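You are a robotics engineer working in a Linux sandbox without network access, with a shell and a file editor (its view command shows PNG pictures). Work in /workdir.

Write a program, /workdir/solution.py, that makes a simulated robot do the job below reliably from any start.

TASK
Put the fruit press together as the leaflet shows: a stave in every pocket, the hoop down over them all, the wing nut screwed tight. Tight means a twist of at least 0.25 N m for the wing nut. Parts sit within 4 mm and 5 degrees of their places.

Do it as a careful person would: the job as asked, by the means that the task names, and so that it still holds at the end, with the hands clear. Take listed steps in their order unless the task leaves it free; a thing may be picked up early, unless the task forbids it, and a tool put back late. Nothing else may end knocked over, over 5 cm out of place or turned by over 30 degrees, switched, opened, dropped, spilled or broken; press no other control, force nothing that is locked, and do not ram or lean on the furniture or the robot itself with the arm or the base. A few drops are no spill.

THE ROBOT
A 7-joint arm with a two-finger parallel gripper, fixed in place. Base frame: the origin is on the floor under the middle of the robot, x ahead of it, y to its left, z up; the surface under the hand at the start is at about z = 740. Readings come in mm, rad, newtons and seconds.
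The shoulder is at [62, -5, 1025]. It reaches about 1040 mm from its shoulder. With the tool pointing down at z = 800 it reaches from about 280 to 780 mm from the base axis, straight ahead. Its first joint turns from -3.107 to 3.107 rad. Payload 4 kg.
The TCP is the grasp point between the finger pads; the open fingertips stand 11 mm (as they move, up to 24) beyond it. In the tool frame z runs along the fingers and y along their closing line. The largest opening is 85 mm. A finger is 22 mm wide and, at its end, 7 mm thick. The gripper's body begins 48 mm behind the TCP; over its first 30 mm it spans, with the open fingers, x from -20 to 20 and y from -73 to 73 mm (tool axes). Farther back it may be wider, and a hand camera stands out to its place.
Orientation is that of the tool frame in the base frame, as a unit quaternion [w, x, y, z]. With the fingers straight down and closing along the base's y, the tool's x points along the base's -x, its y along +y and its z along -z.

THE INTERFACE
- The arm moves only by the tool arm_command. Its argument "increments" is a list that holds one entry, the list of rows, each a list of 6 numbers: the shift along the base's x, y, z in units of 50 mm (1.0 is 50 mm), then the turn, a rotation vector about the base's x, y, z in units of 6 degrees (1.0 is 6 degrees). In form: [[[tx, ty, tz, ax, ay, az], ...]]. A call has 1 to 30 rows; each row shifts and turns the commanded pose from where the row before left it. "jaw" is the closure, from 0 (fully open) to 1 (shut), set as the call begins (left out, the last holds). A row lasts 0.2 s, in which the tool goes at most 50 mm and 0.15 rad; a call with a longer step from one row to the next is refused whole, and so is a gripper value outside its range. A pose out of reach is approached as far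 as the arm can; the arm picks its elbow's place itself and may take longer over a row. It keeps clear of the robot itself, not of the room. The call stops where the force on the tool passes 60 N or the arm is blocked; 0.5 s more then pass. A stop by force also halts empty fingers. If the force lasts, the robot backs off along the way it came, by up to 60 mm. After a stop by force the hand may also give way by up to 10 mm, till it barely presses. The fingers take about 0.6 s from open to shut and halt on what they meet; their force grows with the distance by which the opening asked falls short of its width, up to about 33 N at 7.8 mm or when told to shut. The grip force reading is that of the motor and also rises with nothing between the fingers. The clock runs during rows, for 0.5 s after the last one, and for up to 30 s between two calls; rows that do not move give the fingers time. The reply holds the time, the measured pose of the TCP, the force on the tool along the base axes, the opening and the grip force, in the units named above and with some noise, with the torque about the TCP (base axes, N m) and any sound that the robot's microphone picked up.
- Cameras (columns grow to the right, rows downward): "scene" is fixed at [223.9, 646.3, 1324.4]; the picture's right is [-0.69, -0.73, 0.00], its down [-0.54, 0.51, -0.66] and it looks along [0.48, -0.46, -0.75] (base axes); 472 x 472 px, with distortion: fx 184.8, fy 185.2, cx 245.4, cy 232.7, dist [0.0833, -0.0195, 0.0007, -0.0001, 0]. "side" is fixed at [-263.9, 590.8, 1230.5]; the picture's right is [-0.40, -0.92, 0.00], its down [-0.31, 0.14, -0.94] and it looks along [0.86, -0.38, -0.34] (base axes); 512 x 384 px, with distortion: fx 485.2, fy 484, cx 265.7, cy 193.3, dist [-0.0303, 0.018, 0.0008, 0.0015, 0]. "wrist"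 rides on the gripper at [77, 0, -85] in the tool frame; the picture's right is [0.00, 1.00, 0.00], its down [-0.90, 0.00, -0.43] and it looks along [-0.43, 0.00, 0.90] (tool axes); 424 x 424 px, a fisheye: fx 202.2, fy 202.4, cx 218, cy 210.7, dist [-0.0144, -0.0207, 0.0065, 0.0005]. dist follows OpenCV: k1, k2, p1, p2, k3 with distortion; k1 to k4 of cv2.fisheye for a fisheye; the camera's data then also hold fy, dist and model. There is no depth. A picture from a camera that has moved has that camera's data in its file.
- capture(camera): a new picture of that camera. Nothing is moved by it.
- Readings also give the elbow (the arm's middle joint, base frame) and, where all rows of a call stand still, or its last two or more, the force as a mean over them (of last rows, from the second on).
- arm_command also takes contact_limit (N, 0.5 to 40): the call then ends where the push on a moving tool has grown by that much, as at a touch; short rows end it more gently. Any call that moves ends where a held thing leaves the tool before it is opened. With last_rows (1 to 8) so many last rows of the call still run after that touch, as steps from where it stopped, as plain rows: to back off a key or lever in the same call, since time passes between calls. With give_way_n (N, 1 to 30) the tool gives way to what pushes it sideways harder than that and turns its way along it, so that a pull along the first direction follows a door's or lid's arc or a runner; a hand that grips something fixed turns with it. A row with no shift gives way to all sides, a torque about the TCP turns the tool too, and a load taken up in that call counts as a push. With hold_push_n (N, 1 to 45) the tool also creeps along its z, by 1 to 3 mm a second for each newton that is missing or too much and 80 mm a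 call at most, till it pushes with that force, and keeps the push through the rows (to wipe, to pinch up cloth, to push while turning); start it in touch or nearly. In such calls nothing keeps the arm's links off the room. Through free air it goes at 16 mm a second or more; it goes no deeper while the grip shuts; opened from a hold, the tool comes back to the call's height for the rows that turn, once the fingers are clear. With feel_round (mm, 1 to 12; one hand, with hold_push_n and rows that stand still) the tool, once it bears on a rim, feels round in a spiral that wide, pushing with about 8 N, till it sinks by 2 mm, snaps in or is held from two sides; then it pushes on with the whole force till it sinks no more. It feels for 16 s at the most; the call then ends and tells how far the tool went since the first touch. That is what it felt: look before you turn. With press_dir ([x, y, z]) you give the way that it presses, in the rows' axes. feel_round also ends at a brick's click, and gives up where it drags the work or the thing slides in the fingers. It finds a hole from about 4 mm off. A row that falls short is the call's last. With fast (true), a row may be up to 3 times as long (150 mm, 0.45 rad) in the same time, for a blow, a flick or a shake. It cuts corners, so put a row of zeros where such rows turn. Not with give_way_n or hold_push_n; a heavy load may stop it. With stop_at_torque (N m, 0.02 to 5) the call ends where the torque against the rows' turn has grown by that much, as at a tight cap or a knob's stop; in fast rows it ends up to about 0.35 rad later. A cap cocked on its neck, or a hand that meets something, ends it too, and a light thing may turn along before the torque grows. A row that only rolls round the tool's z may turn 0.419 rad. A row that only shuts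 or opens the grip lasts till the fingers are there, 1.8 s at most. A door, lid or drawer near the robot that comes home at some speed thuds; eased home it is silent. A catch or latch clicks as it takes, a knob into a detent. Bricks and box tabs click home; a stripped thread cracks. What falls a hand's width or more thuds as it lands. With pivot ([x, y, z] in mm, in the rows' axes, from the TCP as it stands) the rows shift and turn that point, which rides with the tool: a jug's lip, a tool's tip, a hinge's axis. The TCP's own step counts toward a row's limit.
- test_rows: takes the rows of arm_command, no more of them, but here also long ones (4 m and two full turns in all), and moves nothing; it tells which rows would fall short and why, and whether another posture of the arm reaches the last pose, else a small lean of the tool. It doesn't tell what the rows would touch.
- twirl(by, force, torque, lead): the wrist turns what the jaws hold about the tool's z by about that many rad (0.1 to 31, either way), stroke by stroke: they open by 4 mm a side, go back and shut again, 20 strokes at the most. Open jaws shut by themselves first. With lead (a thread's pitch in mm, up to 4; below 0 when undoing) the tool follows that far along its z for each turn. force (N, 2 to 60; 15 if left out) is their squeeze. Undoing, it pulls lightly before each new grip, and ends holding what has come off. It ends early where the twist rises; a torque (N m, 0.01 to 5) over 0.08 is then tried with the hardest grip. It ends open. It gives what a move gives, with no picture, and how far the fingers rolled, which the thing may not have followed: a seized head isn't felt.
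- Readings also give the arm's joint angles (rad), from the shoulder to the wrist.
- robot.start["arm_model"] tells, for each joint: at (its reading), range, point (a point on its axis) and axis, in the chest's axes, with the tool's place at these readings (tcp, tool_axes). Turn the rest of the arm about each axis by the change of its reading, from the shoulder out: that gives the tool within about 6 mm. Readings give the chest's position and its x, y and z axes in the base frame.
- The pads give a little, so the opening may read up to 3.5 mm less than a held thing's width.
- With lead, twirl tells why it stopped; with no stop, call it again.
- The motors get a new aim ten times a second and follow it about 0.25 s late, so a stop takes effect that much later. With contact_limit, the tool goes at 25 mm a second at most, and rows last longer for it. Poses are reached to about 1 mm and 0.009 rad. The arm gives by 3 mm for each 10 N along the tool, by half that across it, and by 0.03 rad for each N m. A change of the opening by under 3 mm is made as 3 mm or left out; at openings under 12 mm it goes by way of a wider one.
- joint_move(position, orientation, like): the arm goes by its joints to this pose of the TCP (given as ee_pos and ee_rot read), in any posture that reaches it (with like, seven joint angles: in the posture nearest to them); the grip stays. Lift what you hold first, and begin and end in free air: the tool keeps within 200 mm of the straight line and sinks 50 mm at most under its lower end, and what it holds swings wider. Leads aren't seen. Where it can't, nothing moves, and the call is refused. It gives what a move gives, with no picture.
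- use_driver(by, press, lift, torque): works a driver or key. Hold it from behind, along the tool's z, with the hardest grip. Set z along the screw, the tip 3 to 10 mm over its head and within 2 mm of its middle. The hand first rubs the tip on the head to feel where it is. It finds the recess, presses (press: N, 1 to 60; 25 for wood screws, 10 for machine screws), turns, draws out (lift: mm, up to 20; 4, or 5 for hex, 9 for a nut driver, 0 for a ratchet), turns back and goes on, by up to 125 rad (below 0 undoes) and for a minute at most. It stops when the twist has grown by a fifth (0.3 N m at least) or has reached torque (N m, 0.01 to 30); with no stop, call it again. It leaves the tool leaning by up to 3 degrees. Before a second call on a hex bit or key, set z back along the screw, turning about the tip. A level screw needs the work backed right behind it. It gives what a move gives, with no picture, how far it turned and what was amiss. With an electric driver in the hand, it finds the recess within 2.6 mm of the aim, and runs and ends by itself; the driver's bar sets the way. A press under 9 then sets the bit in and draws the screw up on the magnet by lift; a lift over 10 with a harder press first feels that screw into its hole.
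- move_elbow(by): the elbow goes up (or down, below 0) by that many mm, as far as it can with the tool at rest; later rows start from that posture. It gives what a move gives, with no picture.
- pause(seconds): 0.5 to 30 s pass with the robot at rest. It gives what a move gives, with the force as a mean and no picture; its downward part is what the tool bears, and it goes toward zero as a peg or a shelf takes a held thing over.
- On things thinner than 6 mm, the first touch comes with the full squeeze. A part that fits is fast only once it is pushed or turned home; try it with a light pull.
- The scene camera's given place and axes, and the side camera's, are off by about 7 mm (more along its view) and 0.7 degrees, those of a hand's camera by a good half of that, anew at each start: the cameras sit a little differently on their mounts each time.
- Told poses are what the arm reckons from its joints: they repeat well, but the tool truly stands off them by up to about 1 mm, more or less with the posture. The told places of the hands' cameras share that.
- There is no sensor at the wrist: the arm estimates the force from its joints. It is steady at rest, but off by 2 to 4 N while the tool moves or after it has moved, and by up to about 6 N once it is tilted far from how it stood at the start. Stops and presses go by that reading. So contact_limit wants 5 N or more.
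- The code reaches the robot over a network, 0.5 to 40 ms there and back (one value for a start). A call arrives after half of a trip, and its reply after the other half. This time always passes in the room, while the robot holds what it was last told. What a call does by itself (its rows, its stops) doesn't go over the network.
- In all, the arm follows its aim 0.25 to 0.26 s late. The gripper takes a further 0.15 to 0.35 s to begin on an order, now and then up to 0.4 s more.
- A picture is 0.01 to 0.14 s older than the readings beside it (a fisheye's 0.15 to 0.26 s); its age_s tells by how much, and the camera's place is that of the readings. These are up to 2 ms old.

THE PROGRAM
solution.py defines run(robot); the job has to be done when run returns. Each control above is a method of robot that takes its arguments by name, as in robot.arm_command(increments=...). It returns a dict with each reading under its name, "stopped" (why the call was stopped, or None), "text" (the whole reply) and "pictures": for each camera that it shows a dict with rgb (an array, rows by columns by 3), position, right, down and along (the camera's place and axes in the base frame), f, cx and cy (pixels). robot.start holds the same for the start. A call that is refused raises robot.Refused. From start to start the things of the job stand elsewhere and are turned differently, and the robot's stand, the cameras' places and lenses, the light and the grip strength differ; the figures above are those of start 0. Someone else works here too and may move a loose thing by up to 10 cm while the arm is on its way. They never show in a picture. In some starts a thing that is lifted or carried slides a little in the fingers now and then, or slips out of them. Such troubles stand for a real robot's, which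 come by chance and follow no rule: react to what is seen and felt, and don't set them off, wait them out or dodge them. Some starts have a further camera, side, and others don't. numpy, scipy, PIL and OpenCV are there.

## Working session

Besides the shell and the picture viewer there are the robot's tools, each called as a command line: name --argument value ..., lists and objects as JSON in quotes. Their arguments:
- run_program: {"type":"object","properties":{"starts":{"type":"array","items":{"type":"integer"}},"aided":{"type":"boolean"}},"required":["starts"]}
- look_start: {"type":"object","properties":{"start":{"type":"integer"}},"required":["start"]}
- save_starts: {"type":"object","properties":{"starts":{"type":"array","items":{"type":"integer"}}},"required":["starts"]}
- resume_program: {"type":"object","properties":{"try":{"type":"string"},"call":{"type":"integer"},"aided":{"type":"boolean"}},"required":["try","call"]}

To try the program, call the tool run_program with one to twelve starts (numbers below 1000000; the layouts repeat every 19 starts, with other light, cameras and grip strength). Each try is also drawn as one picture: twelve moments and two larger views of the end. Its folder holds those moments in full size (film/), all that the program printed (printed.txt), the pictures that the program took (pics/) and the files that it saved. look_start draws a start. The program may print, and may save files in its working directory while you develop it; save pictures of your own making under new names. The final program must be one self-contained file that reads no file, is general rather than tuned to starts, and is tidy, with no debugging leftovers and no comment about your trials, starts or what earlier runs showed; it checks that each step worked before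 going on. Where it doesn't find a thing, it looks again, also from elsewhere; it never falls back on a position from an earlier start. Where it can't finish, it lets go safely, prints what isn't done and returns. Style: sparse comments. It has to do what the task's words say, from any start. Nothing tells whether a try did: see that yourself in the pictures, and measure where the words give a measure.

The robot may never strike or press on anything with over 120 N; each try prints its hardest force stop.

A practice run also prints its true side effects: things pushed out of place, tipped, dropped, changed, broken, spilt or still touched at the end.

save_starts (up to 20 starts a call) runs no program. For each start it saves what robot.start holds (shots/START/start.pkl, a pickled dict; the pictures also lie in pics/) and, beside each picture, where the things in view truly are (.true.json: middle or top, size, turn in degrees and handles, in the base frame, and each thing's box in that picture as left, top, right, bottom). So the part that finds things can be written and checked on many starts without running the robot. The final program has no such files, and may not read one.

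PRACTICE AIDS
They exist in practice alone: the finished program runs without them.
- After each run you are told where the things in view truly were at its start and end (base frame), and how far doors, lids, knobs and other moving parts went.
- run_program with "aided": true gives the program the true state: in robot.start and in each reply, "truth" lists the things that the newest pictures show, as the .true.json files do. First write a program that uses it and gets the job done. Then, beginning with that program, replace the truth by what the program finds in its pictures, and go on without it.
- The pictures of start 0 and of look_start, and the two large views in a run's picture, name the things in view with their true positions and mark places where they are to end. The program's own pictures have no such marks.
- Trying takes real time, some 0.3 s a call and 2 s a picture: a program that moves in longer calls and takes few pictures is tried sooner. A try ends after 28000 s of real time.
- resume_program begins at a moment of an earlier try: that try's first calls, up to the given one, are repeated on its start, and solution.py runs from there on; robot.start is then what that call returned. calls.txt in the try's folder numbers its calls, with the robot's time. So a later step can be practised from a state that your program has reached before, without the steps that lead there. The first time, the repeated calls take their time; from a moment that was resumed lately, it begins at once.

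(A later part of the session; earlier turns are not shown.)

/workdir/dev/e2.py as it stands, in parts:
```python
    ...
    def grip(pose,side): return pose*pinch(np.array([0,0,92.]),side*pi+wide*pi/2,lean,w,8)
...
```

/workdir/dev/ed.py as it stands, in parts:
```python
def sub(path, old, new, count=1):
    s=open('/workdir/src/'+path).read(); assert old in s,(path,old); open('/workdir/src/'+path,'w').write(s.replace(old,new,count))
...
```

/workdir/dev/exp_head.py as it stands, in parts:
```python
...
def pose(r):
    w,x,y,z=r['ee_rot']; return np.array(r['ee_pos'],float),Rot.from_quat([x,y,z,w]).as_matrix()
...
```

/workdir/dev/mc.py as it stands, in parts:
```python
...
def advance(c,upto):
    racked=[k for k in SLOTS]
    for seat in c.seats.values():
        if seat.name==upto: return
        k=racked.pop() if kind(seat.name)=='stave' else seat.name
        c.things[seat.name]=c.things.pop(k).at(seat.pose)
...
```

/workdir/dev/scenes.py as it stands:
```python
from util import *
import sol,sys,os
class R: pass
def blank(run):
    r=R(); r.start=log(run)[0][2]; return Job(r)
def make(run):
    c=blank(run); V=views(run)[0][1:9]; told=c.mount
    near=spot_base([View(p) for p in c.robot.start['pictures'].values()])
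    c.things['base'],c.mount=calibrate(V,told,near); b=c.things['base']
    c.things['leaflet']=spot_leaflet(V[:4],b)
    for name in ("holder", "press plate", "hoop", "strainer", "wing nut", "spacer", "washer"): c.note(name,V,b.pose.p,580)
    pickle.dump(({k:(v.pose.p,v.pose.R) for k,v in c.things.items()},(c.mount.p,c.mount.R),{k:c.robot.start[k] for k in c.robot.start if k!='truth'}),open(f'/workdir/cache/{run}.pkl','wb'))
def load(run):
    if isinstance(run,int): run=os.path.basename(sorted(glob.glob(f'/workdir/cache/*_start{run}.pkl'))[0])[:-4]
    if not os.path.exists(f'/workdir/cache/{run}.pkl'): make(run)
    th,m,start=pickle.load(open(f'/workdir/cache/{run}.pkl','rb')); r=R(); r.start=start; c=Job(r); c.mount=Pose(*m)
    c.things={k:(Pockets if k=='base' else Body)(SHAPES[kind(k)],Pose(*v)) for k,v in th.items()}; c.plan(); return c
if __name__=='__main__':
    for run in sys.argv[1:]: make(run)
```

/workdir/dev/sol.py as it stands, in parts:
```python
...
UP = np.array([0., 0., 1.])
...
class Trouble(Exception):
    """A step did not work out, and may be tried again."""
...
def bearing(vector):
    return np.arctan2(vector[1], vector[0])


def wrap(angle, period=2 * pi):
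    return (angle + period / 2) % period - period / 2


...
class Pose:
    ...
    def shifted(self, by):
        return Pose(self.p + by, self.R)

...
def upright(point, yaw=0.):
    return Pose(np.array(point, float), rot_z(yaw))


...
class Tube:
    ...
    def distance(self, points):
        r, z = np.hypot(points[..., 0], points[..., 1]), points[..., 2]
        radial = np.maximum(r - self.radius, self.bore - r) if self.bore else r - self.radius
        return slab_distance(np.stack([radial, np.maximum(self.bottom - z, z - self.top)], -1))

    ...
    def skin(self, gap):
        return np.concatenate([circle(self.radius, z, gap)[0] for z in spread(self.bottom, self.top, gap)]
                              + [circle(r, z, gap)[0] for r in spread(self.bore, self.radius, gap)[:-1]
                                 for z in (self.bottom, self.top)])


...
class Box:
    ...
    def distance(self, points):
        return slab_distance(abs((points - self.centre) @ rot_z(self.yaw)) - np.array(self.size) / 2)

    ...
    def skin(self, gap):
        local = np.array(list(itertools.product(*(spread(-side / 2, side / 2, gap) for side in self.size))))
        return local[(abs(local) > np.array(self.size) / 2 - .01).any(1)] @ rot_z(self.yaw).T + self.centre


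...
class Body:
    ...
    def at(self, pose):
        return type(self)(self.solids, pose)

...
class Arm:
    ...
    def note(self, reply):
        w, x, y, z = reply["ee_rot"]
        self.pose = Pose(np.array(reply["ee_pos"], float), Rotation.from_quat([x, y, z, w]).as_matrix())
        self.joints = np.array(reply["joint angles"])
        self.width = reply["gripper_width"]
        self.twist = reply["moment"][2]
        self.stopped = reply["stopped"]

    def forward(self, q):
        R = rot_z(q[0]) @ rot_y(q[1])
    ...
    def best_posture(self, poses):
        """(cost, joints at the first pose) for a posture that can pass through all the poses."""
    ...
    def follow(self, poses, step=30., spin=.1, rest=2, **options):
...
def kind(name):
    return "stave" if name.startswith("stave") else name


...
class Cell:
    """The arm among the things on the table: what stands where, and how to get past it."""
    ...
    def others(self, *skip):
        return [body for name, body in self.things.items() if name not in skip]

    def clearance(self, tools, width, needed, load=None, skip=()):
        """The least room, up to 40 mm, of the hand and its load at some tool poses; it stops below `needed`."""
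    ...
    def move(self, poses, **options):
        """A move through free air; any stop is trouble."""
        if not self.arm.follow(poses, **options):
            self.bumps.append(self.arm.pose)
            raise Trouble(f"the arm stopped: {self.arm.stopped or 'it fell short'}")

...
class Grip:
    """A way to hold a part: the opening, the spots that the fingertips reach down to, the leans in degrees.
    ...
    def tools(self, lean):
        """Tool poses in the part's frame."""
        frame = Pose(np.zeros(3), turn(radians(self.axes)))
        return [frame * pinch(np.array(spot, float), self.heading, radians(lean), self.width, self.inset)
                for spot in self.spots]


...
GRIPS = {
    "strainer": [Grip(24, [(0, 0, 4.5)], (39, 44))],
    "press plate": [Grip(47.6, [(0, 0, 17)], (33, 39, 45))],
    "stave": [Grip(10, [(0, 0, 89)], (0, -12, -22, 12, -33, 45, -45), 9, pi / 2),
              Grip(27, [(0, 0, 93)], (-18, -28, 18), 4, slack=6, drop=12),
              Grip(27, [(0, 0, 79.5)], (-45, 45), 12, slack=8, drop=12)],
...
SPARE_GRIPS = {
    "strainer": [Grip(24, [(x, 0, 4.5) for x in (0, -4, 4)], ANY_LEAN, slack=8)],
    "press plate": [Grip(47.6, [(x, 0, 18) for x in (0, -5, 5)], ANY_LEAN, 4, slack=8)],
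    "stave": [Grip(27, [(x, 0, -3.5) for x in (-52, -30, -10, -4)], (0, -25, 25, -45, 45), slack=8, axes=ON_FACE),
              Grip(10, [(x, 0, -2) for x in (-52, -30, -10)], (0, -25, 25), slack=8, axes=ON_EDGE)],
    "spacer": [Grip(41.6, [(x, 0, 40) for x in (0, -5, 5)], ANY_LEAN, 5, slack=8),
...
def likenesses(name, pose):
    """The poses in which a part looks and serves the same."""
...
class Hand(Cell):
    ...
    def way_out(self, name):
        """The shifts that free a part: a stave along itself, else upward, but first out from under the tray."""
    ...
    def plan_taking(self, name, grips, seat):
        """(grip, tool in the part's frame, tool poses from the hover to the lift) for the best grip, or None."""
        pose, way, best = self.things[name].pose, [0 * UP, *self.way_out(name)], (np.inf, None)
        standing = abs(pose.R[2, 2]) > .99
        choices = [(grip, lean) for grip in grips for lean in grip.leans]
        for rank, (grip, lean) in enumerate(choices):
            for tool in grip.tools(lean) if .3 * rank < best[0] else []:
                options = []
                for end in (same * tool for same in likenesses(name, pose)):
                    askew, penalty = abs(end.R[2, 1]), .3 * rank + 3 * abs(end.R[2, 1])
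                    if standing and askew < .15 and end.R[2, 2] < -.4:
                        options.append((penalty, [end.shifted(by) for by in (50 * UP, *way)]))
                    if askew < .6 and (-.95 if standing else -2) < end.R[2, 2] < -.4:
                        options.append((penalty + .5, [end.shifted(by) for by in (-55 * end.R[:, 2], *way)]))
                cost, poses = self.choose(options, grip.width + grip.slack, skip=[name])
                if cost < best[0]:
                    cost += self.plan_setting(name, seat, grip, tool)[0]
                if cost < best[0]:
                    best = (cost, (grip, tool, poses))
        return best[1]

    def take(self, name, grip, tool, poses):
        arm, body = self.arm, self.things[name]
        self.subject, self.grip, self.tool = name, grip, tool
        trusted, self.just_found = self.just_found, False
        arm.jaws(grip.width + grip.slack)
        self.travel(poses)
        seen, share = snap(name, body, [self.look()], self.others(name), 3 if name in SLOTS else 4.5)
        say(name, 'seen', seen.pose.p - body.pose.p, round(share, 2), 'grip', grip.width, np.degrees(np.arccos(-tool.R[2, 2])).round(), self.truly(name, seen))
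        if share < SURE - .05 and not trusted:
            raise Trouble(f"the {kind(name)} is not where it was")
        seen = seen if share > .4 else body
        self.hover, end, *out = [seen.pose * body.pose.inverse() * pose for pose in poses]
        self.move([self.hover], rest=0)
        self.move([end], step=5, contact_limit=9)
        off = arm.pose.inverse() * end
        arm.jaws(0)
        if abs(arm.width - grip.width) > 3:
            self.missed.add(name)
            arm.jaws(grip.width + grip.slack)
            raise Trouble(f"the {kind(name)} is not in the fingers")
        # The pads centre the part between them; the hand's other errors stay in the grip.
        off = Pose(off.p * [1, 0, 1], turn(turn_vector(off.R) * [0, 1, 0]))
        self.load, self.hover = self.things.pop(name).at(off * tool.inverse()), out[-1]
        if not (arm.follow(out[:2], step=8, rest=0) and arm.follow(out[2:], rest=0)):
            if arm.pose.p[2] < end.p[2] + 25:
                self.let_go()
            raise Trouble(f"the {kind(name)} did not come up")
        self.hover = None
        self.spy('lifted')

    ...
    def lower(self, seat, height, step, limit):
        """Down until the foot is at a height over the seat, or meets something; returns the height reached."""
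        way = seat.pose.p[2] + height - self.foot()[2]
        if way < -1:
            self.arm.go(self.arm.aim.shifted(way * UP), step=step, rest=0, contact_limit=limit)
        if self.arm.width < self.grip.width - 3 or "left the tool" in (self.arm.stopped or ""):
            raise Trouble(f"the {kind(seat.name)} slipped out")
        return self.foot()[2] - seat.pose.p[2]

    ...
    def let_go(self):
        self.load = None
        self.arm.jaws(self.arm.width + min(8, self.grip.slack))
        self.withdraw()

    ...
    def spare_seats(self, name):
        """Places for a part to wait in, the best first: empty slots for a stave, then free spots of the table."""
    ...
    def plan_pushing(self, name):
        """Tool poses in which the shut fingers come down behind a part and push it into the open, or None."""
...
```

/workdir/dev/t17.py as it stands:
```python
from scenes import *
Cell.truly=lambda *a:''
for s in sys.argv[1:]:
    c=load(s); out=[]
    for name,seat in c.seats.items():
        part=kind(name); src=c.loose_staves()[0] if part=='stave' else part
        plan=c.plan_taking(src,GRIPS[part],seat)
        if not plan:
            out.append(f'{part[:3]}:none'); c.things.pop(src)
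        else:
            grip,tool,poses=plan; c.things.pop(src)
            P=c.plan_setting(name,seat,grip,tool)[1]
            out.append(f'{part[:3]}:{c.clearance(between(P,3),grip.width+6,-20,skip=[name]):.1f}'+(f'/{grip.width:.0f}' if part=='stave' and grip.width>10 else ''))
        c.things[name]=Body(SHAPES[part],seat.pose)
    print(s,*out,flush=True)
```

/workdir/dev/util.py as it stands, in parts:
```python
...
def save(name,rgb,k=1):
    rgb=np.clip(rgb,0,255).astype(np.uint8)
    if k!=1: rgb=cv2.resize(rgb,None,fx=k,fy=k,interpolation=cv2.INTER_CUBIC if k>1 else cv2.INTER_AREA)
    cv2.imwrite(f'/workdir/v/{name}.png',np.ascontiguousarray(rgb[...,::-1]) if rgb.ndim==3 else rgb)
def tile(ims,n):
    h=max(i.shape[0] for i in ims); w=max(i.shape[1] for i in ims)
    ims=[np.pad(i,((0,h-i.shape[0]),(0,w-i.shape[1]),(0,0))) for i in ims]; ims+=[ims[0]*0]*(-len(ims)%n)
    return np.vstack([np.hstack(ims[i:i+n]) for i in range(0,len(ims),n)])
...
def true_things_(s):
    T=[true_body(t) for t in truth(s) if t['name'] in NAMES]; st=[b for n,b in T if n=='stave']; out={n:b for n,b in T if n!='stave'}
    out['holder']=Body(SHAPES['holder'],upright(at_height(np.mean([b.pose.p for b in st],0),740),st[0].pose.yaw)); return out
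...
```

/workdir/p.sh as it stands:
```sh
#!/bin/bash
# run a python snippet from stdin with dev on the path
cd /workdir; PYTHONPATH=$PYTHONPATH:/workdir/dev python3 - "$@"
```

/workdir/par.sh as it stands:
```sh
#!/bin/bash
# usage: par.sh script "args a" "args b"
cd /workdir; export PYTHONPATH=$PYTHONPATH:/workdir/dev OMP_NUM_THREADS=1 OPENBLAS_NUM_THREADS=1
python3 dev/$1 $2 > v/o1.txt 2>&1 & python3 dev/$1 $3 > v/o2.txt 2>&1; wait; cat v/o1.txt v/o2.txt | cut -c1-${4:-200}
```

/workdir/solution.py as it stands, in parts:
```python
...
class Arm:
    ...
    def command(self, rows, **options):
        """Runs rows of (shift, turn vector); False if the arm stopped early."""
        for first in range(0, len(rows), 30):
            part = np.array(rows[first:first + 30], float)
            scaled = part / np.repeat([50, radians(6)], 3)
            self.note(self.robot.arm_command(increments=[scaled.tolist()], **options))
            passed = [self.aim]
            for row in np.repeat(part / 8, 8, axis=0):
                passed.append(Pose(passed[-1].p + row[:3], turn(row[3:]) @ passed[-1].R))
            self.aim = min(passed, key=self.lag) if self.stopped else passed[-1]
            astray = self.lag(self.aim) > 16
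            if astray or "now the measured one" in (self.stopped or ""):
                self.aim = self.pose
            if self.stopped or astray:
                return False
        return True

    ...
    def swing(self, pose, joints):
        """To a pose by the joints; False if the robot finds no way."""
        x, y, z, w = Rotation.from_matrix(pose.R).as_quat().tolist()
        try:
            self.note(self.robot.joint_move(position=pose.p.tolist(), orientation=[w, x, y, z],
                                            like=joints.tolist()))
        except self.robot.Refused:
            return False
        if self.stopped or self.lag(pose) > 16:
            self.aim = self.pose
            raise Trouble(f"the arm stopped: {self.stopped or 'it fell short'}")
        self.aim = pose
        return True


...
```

```bash
cd /workdir && md5sum solution.py && grep -n "" runs/031_start213/calls.txt | sed -n '335,420p' | cut -d: -f2- | tr '\n' ';' | sed 's/arm_command/a/g; s/joint_move/j/g; s/capture/C/g'; echo; ls runs/031_start213/pics | grep png | tail -62 | tr '\n' ' '
```

```text
83098cd87e6c317842f96aa7f1498f72  solution.py
335 684.4 s a;336 687.5 s a;337 689.5 s a;338 690.8 s a;339 691.9 s a;340 693.9 s a;341 695.9 s j;342 697.0 s a;343 697.0 s C;344 698.2 s a;345 699.3 s a;346 703.4 s a;347 706.8 s a;348 709.3 s a;349 710.4 s a;350 712.8 s a;351 712.8 s C;352 714.0 s a;353 716.6 s j;354 720.1 s a;355 720.1 s C;356 720.9 s a;357 723.8 s a;358 725.1 s a;359 726.0 s a;360 726.9 s a;361 727.4 s a;362 728.4 s a;363 729.7 s a;364 732.0 s j;365 733.1 s a;366 733.1 s C;367 735.5 s j;368 736.6 s a;369 736.6 s C;370 748.2 s j;371 749.4 s a;372 749.4 s C;373 756.9 s a;374 759.7 s j;375 760.8 s a;376 760.8 s C;377 761.6 s a;378 764.7 s a;379 766.2 s a;380 767.8 s a;381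 769.7 s a;382 771.6 s j;383 772.7 s a;384 772.7 s C;385 774.8 s j;386 775.9 s a;387 776.0 s C;388 781.3 s j;389 782.4 s a;390 782.4 s C;391 791.1 s a;392 803.4 s j;393 805.1 s a;394 805.1 s C;395 805.9 s a;396 809.2 s a;397 810.5 s a;398 812.4 s a;399 814.2 s a;400 816.3 s a;401 820.7 s j;402 821.8 s a;403 821.9 s C;404 824.0 s j;405 825.1 s a;406 825.2 s C;407 831.0 s j;408 832.1 s a;409 832.1 s C;410 846.2 s a;411 854.1 s j;412 855.9 s a;413 856.0 s C;414 856.7 s a;415 859.6 s a;416 860.9 s a;417 862.8 s a;418 864.1 s a;419 866.3 s a;420 870.7 s j;
270_wrist.png 276_wrist.png 293_wrist.png 297_wrist.png 314_wrist.png 317_wrist.png 320_wrist.png 323_wrist.png 328_wrist.png 345_wrist.png 350_wrist.png 359_wrist.png 365_wrist.png 370_wrist.png 374_wrist.png 383_wrist.png 392_wrist.png 396_wrist.png 407_wrist.png 411_wrist.png 414_wrist.png 418_wrist.png 426_wrist.png 430_wrist.png 433_wrist.png 437_wrist.png 447_wrist.png 450_wrist.png 453_wrist.png 457_wrist.png 467_wrist.png 470_wrist.png 473_wrist.png 477_wrist.png 487_wrist.png 490_wrist.png 493_wrist.png 497_wrist.png 507_wrist.png 510_wrist.png 513_wrist.png 517_wrist.png 525_wrist.png 529_wrist.png 532_wrist.png 536_wrist.png 545_wrist.png 548_wrist.png 552_wrist.png 556_wrist.png 565_wrist.png 568_wrist.png 571_wrist.png 576_wrist.png 585_wrist.png 588_wrist.png 591_wrist.png 596_wrist.png 605_wrist.png 608_wrist.png 611_wrist.png 615_wrist.png 
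```

View /workdir/runs/031_start213/film.png

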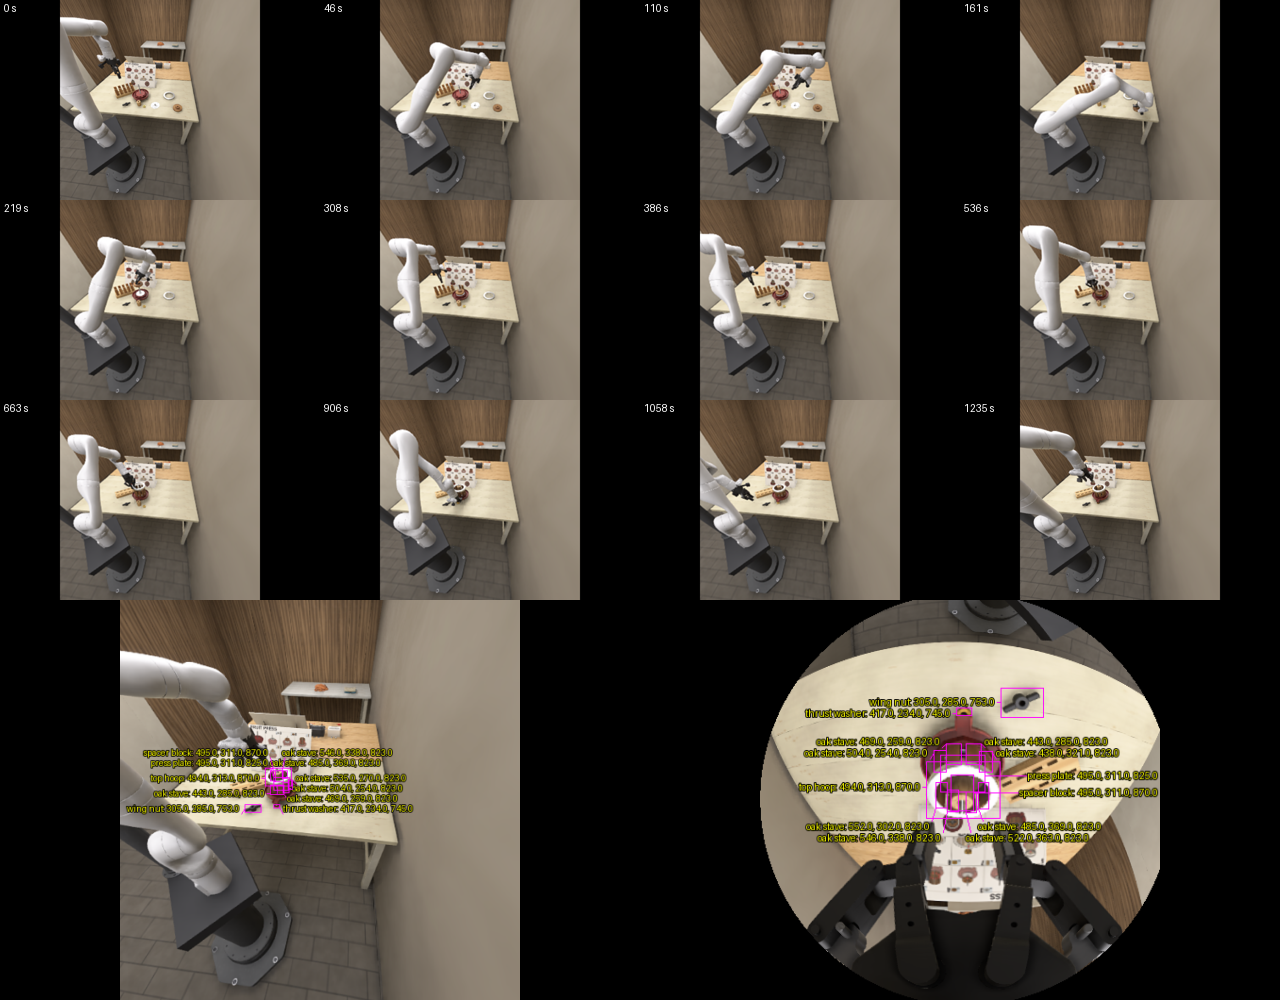

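```bash
cd /workdir && ls runs/031_start213/pics | grep png | head -14 | tr '\n' ' '; cat runs/031_start213/pics/411_wrist.json | tr -d ' \n' | cut -c1-600; echo; sed -n 1,60p src/d_view.py; sed -n 74,108p src/e_base.py; cat dev/replay.py | head -30
```

```text
000_scene.png 000_side.png 000_wrist.png 004_wrist.png 008_wrist.png 012_wrist.png 016_wrist.png 020_wrist.png 024_wrist.png 029_wrist.png 034_wrist.png 042_wrist.png 052_wrist.png 062_wrist.png {"position":[570.8,46.9,1034.4],"right":[-0.9261,-0.161,0.3413],"down":[0.1268,0.7191,0.6832],"along":[-0.3554,0.6759,-0.6456],"f":202.2,"cx":218.0,"cy":210.7,"fy":202.4,"dist":[-0.0144,-0.0207,0.0065,0.0005],"model":"fisheye","age_s":0.209}

def glare(rgb):
    """Where a picture is blown out; shiny metal and the table look alike there."""
    return rgb.min(-1) > 245


class View:
    """A picture and its camera; one from the hand also knows the tool's pose and the opening."""

    def __init__(self, picture, tool=None, width=85., mount=None):
        u, _, vt = np.linalg.svd(np.array([picture["right"], picture["down"], picture["along"]], float).T)
        self.pose = tool * mount if mount else Pose(np.array(picture["position"], float), u @ vt)
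        self.picture, self.tool = picture, tool
        self.gripper = [Body(gripper_solids(width), tool)] if tool else []
        self.rgb = np.asarray(picture["rgb"], np.float32)
        self.splines = [ndimage.spline_filter(plane, output=np.float32) for plane in np.moveaxis(self.rgb, -1, 0)]
        self.focal = np.array([picture["f"], picture.get("fy", picture["f"])])
        self.centre = np.array([picture["cx"], picture["cy"]])
        self.dist = np.array(picture.get("dist", np.zeros(5)), float)
        self.fisheye = picture.get("model") == "fisheye"

    def slopes(self):
        soft = cv2.GaussianBlur(self.rgb, (0, 0), .7)
        return [cv2.Sobel(soft, -1, *order, scale=1 / 8) for order in ((1, 0), (0, 1))]

    def project(self, points):
        x, y, z = np.moveaxis((points - self.pose.p) @ self.pose.R, -1, 0)
        if self.fisheye:
            r = np.hypot(x, y) + 1e-9
            t = np.arctan2(r, z)
            gain = t * np.polyval([*self.dist[3::-1], 1], np.minimum(t, 1.3) ** 2) / r
            return np.stack([x * gain, y * gain], -1) * self.focal + self.centre
        k1, k2, p1, p2, k3 = self.dist
        x, y = x / np.maximum(z, 1), y / np.maximum(z, 1)
        r2 = np.minimum(x * x + y * y, 3.5)
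        gain = np.polyval([k3, k2, k1, 1], r2)
        return np.stack([x * gain + 2 * p1 * x * y + p2 * (r2 + 2 * x * x),
                         y * gain + 2 * p2 * x * y + p1 * (r2 + 2 * y * y)], -1) * self.focal + self.centre

    def inside(self, pixels):
        rows, columns = self.rgb.shape[:2]
        ok = (pixels > 2).all(-1) & (pixels < [columns - 3, rows - 3]).all(-1)
        return ok & (norm(pixels - self.centre, axis=-1) < columns / 2 - 10) if self.fisheye else ok

    def shows(self, points, blockers=()):
        """Which of the points are in the picture and not behind anything known."""
        shown = self.inside(self.project(points))
        for body in [*self.gripper, *blockers]:
            shown &= ~body.hides(points, self.pose.p, 1.5)
        return shown

    def outline(self, points):
        """The pixels within the convex hull of some points."""
        hull = cv2.convexHull(self.project(points.reshape(-1, 3)).round().astype(np.int32))
        return cv2.fillConvexPoly(np.zeros(self.rgb.shape[:2], np.uint8), hull, 1) > 0

    def sample(self, points):
        """Colours at a 2-D array of points, and which of them the picture holds."""
        pixels = self.project(points).astype(np.float32)
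        return cv2.remap(self.rgb, pixels[..., 0], pixels[..., 1], cv2.INTER_LINEAR), self.inside(pixels)

def calibrate(views, mount, near):
    """Finds the base, and where the hand camera really sits, from pictures taken from several sides."""
    spotted = sorted(((*spot_pockets(view, near), view) for view in views), key=lambda entry: -entry[1])
    spotted = [(pose, view) for pose, score, view in spotted if score > .4]
    if len(spotted) < 2:
        raise Trouble("the pockets do not show")
    first, pads, matches = spotted[0][0], match_pads(views, mount), []
    for pose, view in spotted:
        guess = Pockets(SHAPES["base"], upright(pose.p, first.yaw + wrap(pose.yaw - first.yaw, pi / 5)))
        matches.append(Match(view, fit(guess, [view], (9, 9, 9, 0, 0, 9), (2.5, 2, 1.5))[0], 1.5))

    # Unknowns: the base's place and turn, the mount, the edges' blur, and the arm's error in each picture.
    leeway = np.r_[50, 50, .3, 50, 8, 8, 8, 1, 1, 1, 1, [.2] * 3 * len(views)]

    def residuals(x, reach):
        base, pads.view.pose = first.nudged([*x[:3], 0, 0, x[3]]), mount.nudged(x[4:10])
        for view, error in zip(views, x[11:].reshape(-1, 3)):
            view.pose = (view.tool * pads.view.pose).shifted(error)
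        misses = np.concatenate([match.weights * (match.misses(base) + x[10]) for match in matches])
        off = pads.weights * (pads.misses(upright([0, 0, 0])) + x[10])
        return np.r_[softened(misses, reach), 2 * softened(off, reach), x / leeway]

    x = least_squares(residuals, 0 * leeway, args=[12]).x
    for reach in (3, 1.5):
        residuals(x, reach)
        base = Pockets(SHAPES["base"], first.nudged([*x[:3], 0, 0, x[3]]))
        matches = [Match(view, base, reach) for view in views]
        x = least_squares(residuals, x, args=[reach]).x
    residuals(x, reach)
    spouts = [first.nudged([*x[:3], 0, 0, x[3] + 100 * k * pi / 5]) for k in range(10)]
    lip = ground_grid((111, 0), 8, 2, -16)
    spout = max(spouts, key=lambda pose: sum(redness(view.sample(pose(lip))[0]).sum() for view in views))
    return base.at(spout), pads.view.pose

import sys,os,pickle,shutil
src=open('/workdir/bak/sol_018.py').read(); hook=open('/workdir/dev/spy.py').read(); hook=hook[hook.index('_note=Cell.note'):]
for s in sys.argv[1:]:
    d=f'/workdir/runs/018_start{s}'; L=pickle.load(open(d+'/log.pkl','rb')); os.makedirs(f'/tmp/rp{s}',exist_ok=True); os.chdir(f'/tmp/rp{s}')
    class Ref(Exception): pass
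    class R:
        Refused=Ref; start=L[0][2]; k=0
        def __getattr__(self,name):
            def call(**kw):
                R.k+=1; n,_,r=L[R.k]; assert n==name,(R.k,n,name)
                if 'refused' in r: raise Ref(r['refused'])
                return r
            return call
    import types; m=types.ModuleType('m'); sys.modules['m']=m; exec(src+'\n'+hook,m.__dict__); m.run(R()); shutil.copy('cases.pkl',d); print(s,R.k,len(L),flush=True)
```

```bash
cd /workdir && ./p.sh <<'E'
from util import *
ims=[cv2.imread(f'/workdir/runs/031_start213/pics/{n}_wrist.png')[...,::-1] for n in (407,411,414,418,426,430,433,437,457)]
save('w213',tile(ims,3))
E
```

```text
(no output)
```

View /workdir/v/w213.png

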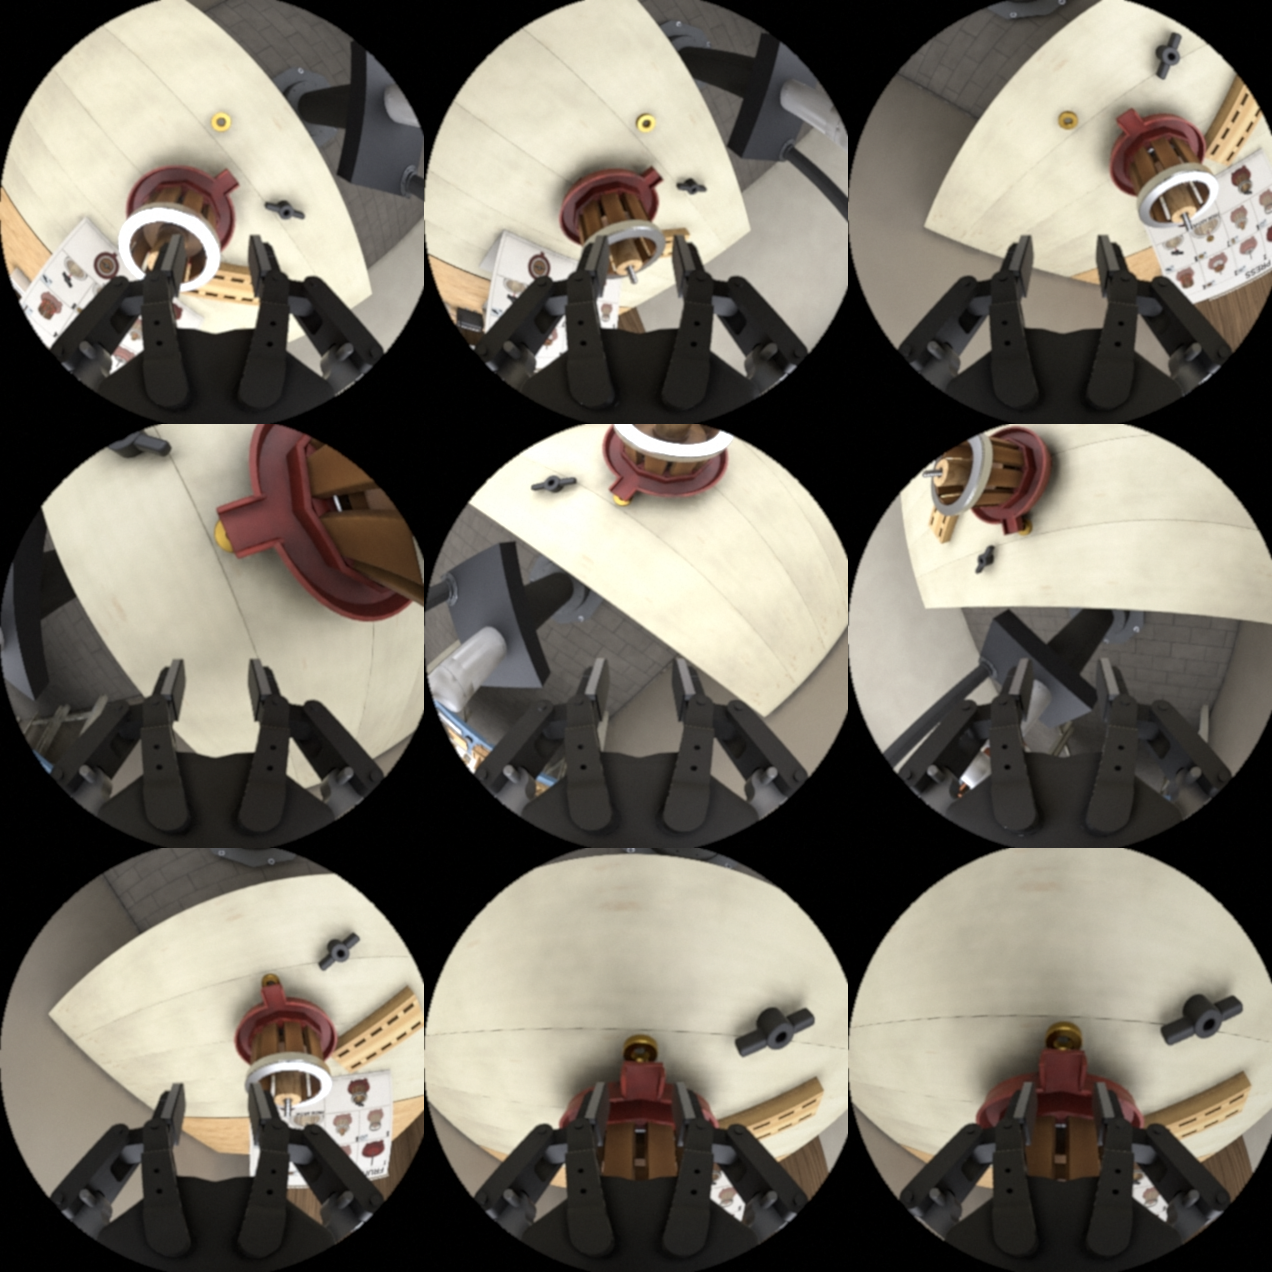

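```bash
cd /workdir && ./p.sh <<'E'
from ed import *
sub('c_arm.py','''        self.stopped = reply["stopped"]
''','''        self.stopped = reply["stopped"]
        self.slipped = "left the tool" in (self.stopped or "")
''')
sub('g_cell.py','''            self.bumps.append(self.arm.pose)
''','''            if not self.arm.slipped:
                self.bumps.append(self.arm.pose)
''')
sub('h_job.py','''or "left the tool" in (self.arm.stopped or ""):''','''or self.arm.slipped:''')
sub('h_job.py','''        if not (arm.follow(out[:2], step=8, rest=0) and arm.follow(out[2:], rest=0)):
            if arm.pose.p[2] < end.p[2] + 25:
                self.let_go()
            raise Trouble(f"the {kind(name)} did not come up")
''','''        try:
            self.move(out, step=8, rest=0, contact_limit=25)
        except Trouble as trouble:
            if arm.pose.p[2] < end.p[2] + 25:
                self.let_go()
            raise Trouble(f"the {kind(name)} did not come up, {trouble}") from None
''')
sub('h_job.py','''                    if standing and askew < .15 and end.R[2, 2] < -.4:
                        options.append((penalty, [end.shifted(by) for by in (50 * UP, *way)]))
                    if askew < .6 and (-.95 if standing else -2) < end.R[2, 2] < -.4:
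''','''                    # The pads have to close on the part, not on something beside or over it.
                    if askew > .6 or end.R[2, 2] > -.4 or self.clearance([end], grip.width, 1, skip=[name]) < 1:
                        continue
                    if standing and askew < .15:
                        options.append((penalty, [end.shifted(by) for by in (50 * UP, *way)]))
                    if not standing or end.R[2, 2] > -.95:
''')
E
cat > dev/t21.py <<'E'
from scenes import *
from mc import advance
import time
Cell.truly=lambda *a:''
def solve(c,src):
    out=[]; seat=c.seats[src]
    for step in range(8):
        p=c.plan_taking(src,GRIPS[src],seat)
        if p: out.append('OK lean %.0f closed %.1f'%(np.degrees(np.arccos(-p[2][1].R[2,2])),c.clearance([p[2][1]],p[0].width,-9,skip=[src]))); break
        for q in c.spare_seats(src):
            plan=c.plan_taking(src,GRIPS[src]+SPARE_GRIPS.get(src,[]),q)
            if plan: c.things[src]=c.things[src].at(q.pose); out.append('table'); break
        else:
            P=c.plan_pushing(src)
            if not P: out.append('NONE'); break
            d=P[2].p-P[1].p; c.things[src]=c.things[src].at(c.things[src].pose.shifted(d*(1-10/norm(d)))); out.append('push')
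    return out
for s in map(int,sys.argv[1:]):
  for x,y in ((109.6,0),(100,0),(118,3),(128,0),(110,10),(105,-22),(100,35),(80,62),(97,0)):
    c=load(s); c.things['spacer']=true_things_(s)['spacer']; advance(c,'washer'); t0=time.time()
    c.things['washer']=c.things['washer'].at(upright(c.things['base'].pose([x,y,-52])))
    if min(o.distance(c.things['washer'].skin(4)).min() for o in c.others('washer'))>0: print(s,x,y,*solve(c,'washer'),round(time.time()-t0),flush=True)
E
git --version >/dev/null 2>&1; cp dev/sol.py /tmp/sol_old.py; echo OLD; ./par.sh t21.py 4 13; ./build.sh dev/spy.py dev/record.py; echo NEW; ./par.sh t21.py 4 13
```

```text
OLD
4 109.6 0 table OK lean 0 closed 9.0 5
4 100 0 NONE 16
4 118 3 OK lean 20 closed -2.5 1
4 128 0 OK lean 20 closed -0.6 1
4 110 10 NONE 17
4 105 -22 NONE 17
4 100 35 NONE 16
4 80 62 table OK lean 0 closed 9.0 5
4 97 0 NONE 16
13 109.6 0 OK lean 20 closed -0.4 1
13 100 0 NONE 16
13 118 3 NONE 18
13 128 0 OK lean 20 closed -2.7 1
13 110 10 NONE 18
13 105 -22 NONE 17
13 100 35 NONE 17
13 80 62 NONE 15
13 97 0 NONE 16
NEW
4 109.6 0 NONE 7
4 100 0 NONE 7
4 118 3 NONE 7
4 128 0 NONE 7
4 110 10 NONE 7
4 105 -22 NONE 6
4 100 35 NONE 5
4 80 62 table OK lean 0 closed 9.0 1
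4 97 0 NONE 5
13 109.6 0 NONE 7
13 100 0 NONE 7
13 118 3 NONE 7
13 128 0 NONE 8
13 110 10 NONE 7
13 105 -22 NONE 6
13 100 35 NONE 5
13 80 62 NONE 6
13 97 0 NONE 5
```

```bash
cd /workdir && ./p.sh <<'E'
from scenes import *
from mc import advance
Cell.truly=lambda *a:''
for s,x,y in ((4,128,0),(4,109.6,0),(4,100,35),(13,109.6,0)):
    c=load(s); c.things['spacer']=true_things_(s)['spacer']; advance(c,'washer'); B=c.things['base'].pose
    w=c.things['washer']=c.things['washer'].at(upright(B([x,y,-52])))
    print(s,x,y,'dist',norm((w.pose.p-c.arm.shoulder)[:2]).round(),'way',c.way_out('washer')[1],'limits',c.arm.limits[[1,3,5],1])
    for lean in (-70,-60,-50,-42,-30,35,45,55,65,75):
        g=Grip(31.4,[(0,0,1.5)],(lean,),slack=8); tool=g.tools(lean)[0]; row=[]
        for same in likenesses('washer',w.pose):
            end=same*tool; cl=c.clearance([end],39.4,-9,skip=['washer']); cc=c.clearance([end],31.4,-9,skip=['washer'])
            if min(cl,cc)>0: row.append('%d:%.0f/%.0f%s'%(np.degrees(wrap(bearing(-end.R[:,2])-B.yaw)),cl,cc,'' if c.arm.best_posture([end.shifted(-55*end.R[:,2]),end])[1] is not None else 'X'))
        print('  ',lean,*row)
E
```

```text
4 128 0 dist 409.0 way [-17.67 -17.69   2.  ] limits [2.2  2.53 2.04]
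   -70
   -60 -20:1/1X -8:3/1X 3:4/2X 15:2/1X 27:0/0
   -50 -8:3/1X 3:4/2X
   -42
   -30
   35
   45 3:4/0X
   55
   65
   75
4 109.6 0 dist 427.0 way [-28.26 -28.31   2.  ] limits [2.2  2.53 2.04]
   -70
   -60
   -50
   -42
   -30
   35
   45
   55
   65
   75
4 100 35 dist 445.0 way [  1.05 -19.97   2.  ] limits [2.2  2.53 2.04]
   -70
   -60
   -50
   -42
   -30
   35
   45
   55
   65
   75
13 109.6 0 dist 406.0 way [-40.     0.04   2.  ] limits [2.2  2.53 2.04]
   -70
   -60
   -50
   -42
   -30
   35
   45
   55
   65
   75
```

```bash
cd /workdir && L=($(ls cache | grep start | sed 's/.pkl//' | awk -F start '!seen[$2%19]++')); ./par.sh t17.py "${L[*]:0:9}" "${L[*]:9}" 220 | sed 's/ sta:-[0-9.]*//g'; awk '{printf "%s:%s ", $1, substr($4,1,1)}' runs/031_start212/calls.txt | tr ' ' '\n' | sed -n '290,470p' | sed 's/.*://' | tr -d '\n'; echo; ls runs/031_start212/pics | grep wrist.png | sed 's/_wrist.png//' | tr '\n' ' '
```

```text
014_start0 str:4.6 pre:6.2 hoo:4.3 spa:14.1 was:2.1 win:16.3
014_start1 str:4.6 pre:6.2 hoo:2.9 spa:13.7 was:2.1 win:12.0
014_start2 str:4.6 pre:6.2 hoo:1.9 spa:13.7 was:2.1 win:12.0
014_start3 str:0.1 pre:6.2 hoo:4.3 spa:13.7 was:2.0 win:12.0
014_start4 str:4.6 pre:6.2 hoo:1.9 spa:13.7 was:2.1 win:12.0
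014_start6 str:1.7 pre:6.2 hoo:1.9 spa:13.7 was:2.1 win:12.0
015_start10 str:4.6 pre:6.2 hoo:1.9 spa:13.7 was:1.9 win:12.0
015_start11 str:4.6 pre:6.2 hoo:1.9 spa:13.7 was:2.1 win:12.0
015_start12 str:0.1 pre:6.2 hoo:1.9 spa:13.7 was:2.1 win:12.0
015_start13 str:4.6 pre:6.2 hoo:1.9 spa:13.7 was:2.1 win:12.0
015_start14 str:4.6 pre:6.2 hoo:1.9 spa:13.7 was:2.1 win:12.0
015_start15 str:4.6 pre:6.2 hoo:1.9 spa:none was:2.1 win:12.0
015_start5 str:4.6 pre:6.2 hoo:1.9 spa:13.7 was:2.1 win:12.0
015_start7 str:4.5 pre:6.2 hoo:1.9 spa:14.4 was:2.1 win:12.0
015_start8 str:4.6 pre:6.2 hoo:1.9 spa:13.7 was:2.1 win:12.0
015_start9 str:4.6 pre:6.2 hoo:1.9 spa:14.4 was:2.1 win:12.0
024_start168 str:4.6 pre:6.2 hoo:1.9 spa:13.7 was:2.1 win:12.0
acajacaaaaaajaaaaaaaacaajacaaaaaajaaaaaaaacjacjacjacajacaaaaajacjacjacajacaaaaajacjacjacajacaaaaajacjacjacjacjacjacajacaaaaaajaaaaaaacaajacaaaaaajacaaaacaaaacajacaaaaaajacaaaaaaacaj
000 004 008 012 016 020 024 029 034 042 052 062 067 077 087 092 104 107 111 114 118 121 125 128 131 134 139 156 161 167 170 174 177 180 183 187 190 193 196 201 218 223 240 244 262 267 284 288 305 310 327 332 348 354 370 373 377 380 384 392 395 398 403 411 414 417 421 430 433 436 439 442 445 450 465 471 480 485 490 495 504 512 516 525 534 538 547 554 557 560 563 646 649 652 
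```

```bash
cd /workdir && ./p.sh <<'E'
from util import *
ims=[cv2.resize(cv2.imread(f'/workdir/runs/031_start212/pics/{n:03d}_wrist.png')[...,::-1],None,fx=.85,fy=.85,interpolation=cv2.INTER_AREA) for n in (107,161,373,384,392,403,421,450)]
save('w212',tile(ims,4))
E
```

```text
(no output)
```

View /workdir/v/w212.png

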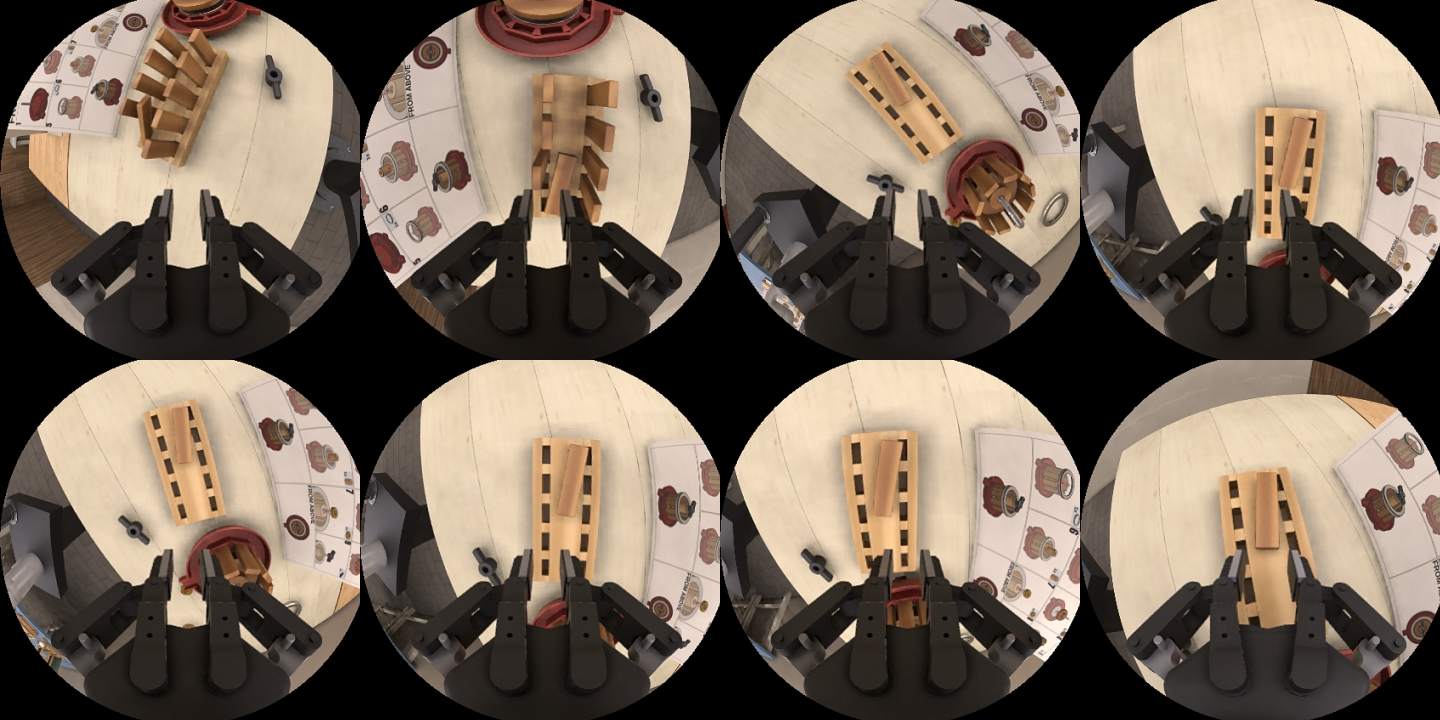

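```bash
cd /workdir && cp -r src bak/src_032 && python3 final.py && cp solution.py bak/sol_032_final.py && md5sum solution.py && diff bak/sol_031_final.py solution.py; awk 'length>120' solution.py | wc -l
```

```text
unused arg edges eye
unused arg edges eye
1758 lines
f2dd30bb2f2499b8a7387d0c3a47597d  solution.py
321a322
>         self.slipped = "left the tool" in (self.stopped or "")
1049c1050,1051
<             self.bumps.append(self.arm.pose)
---
>             if not self.arm.slipped:
>                 self.bumps.append(self.arm.pose)
1332c1334,1337
<                     if standing and askew < .15 and end.R[2, 2] < -.4:
---
>                     # The pads have to close on the part, not on something beside or over it.
>                     if askew > .6 or end.R[2, 2] > -.4 or self.clearance([end], grip.width, 1, skip=[name]) < 1:
>                         continue
>                     if standing and askew < .15:
1334c1339
<                     if askew < .6 and (-.95 if standing else -2) < end.R[2, 2] < -.4:
---
>                     if not standing or end.R[2, 2] > -.95:
1365c1370,1372
<         if not (arm.follow(out[:2], step=8, rest=0) and arm.follow(out[2:], rest=0)):
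---
>         try:
>             self.move(out, step=8, rest=0, contact_limit=25)
>         except Trouble as trouble:
1368c1375
<             raise Trouble(f"the {kind(name)} did not come up")
---
>             raise Trouble(f"the {kind(name)} did not come up, {trouble}") from None
1393c1400
<         if self.arm.width < self.grip.width - 3 or "left the tool" in (self.arm.stopped or ""):
---
>         if self.arm.width < self.grip.width - 3 or self.arm.slipped:
0
```

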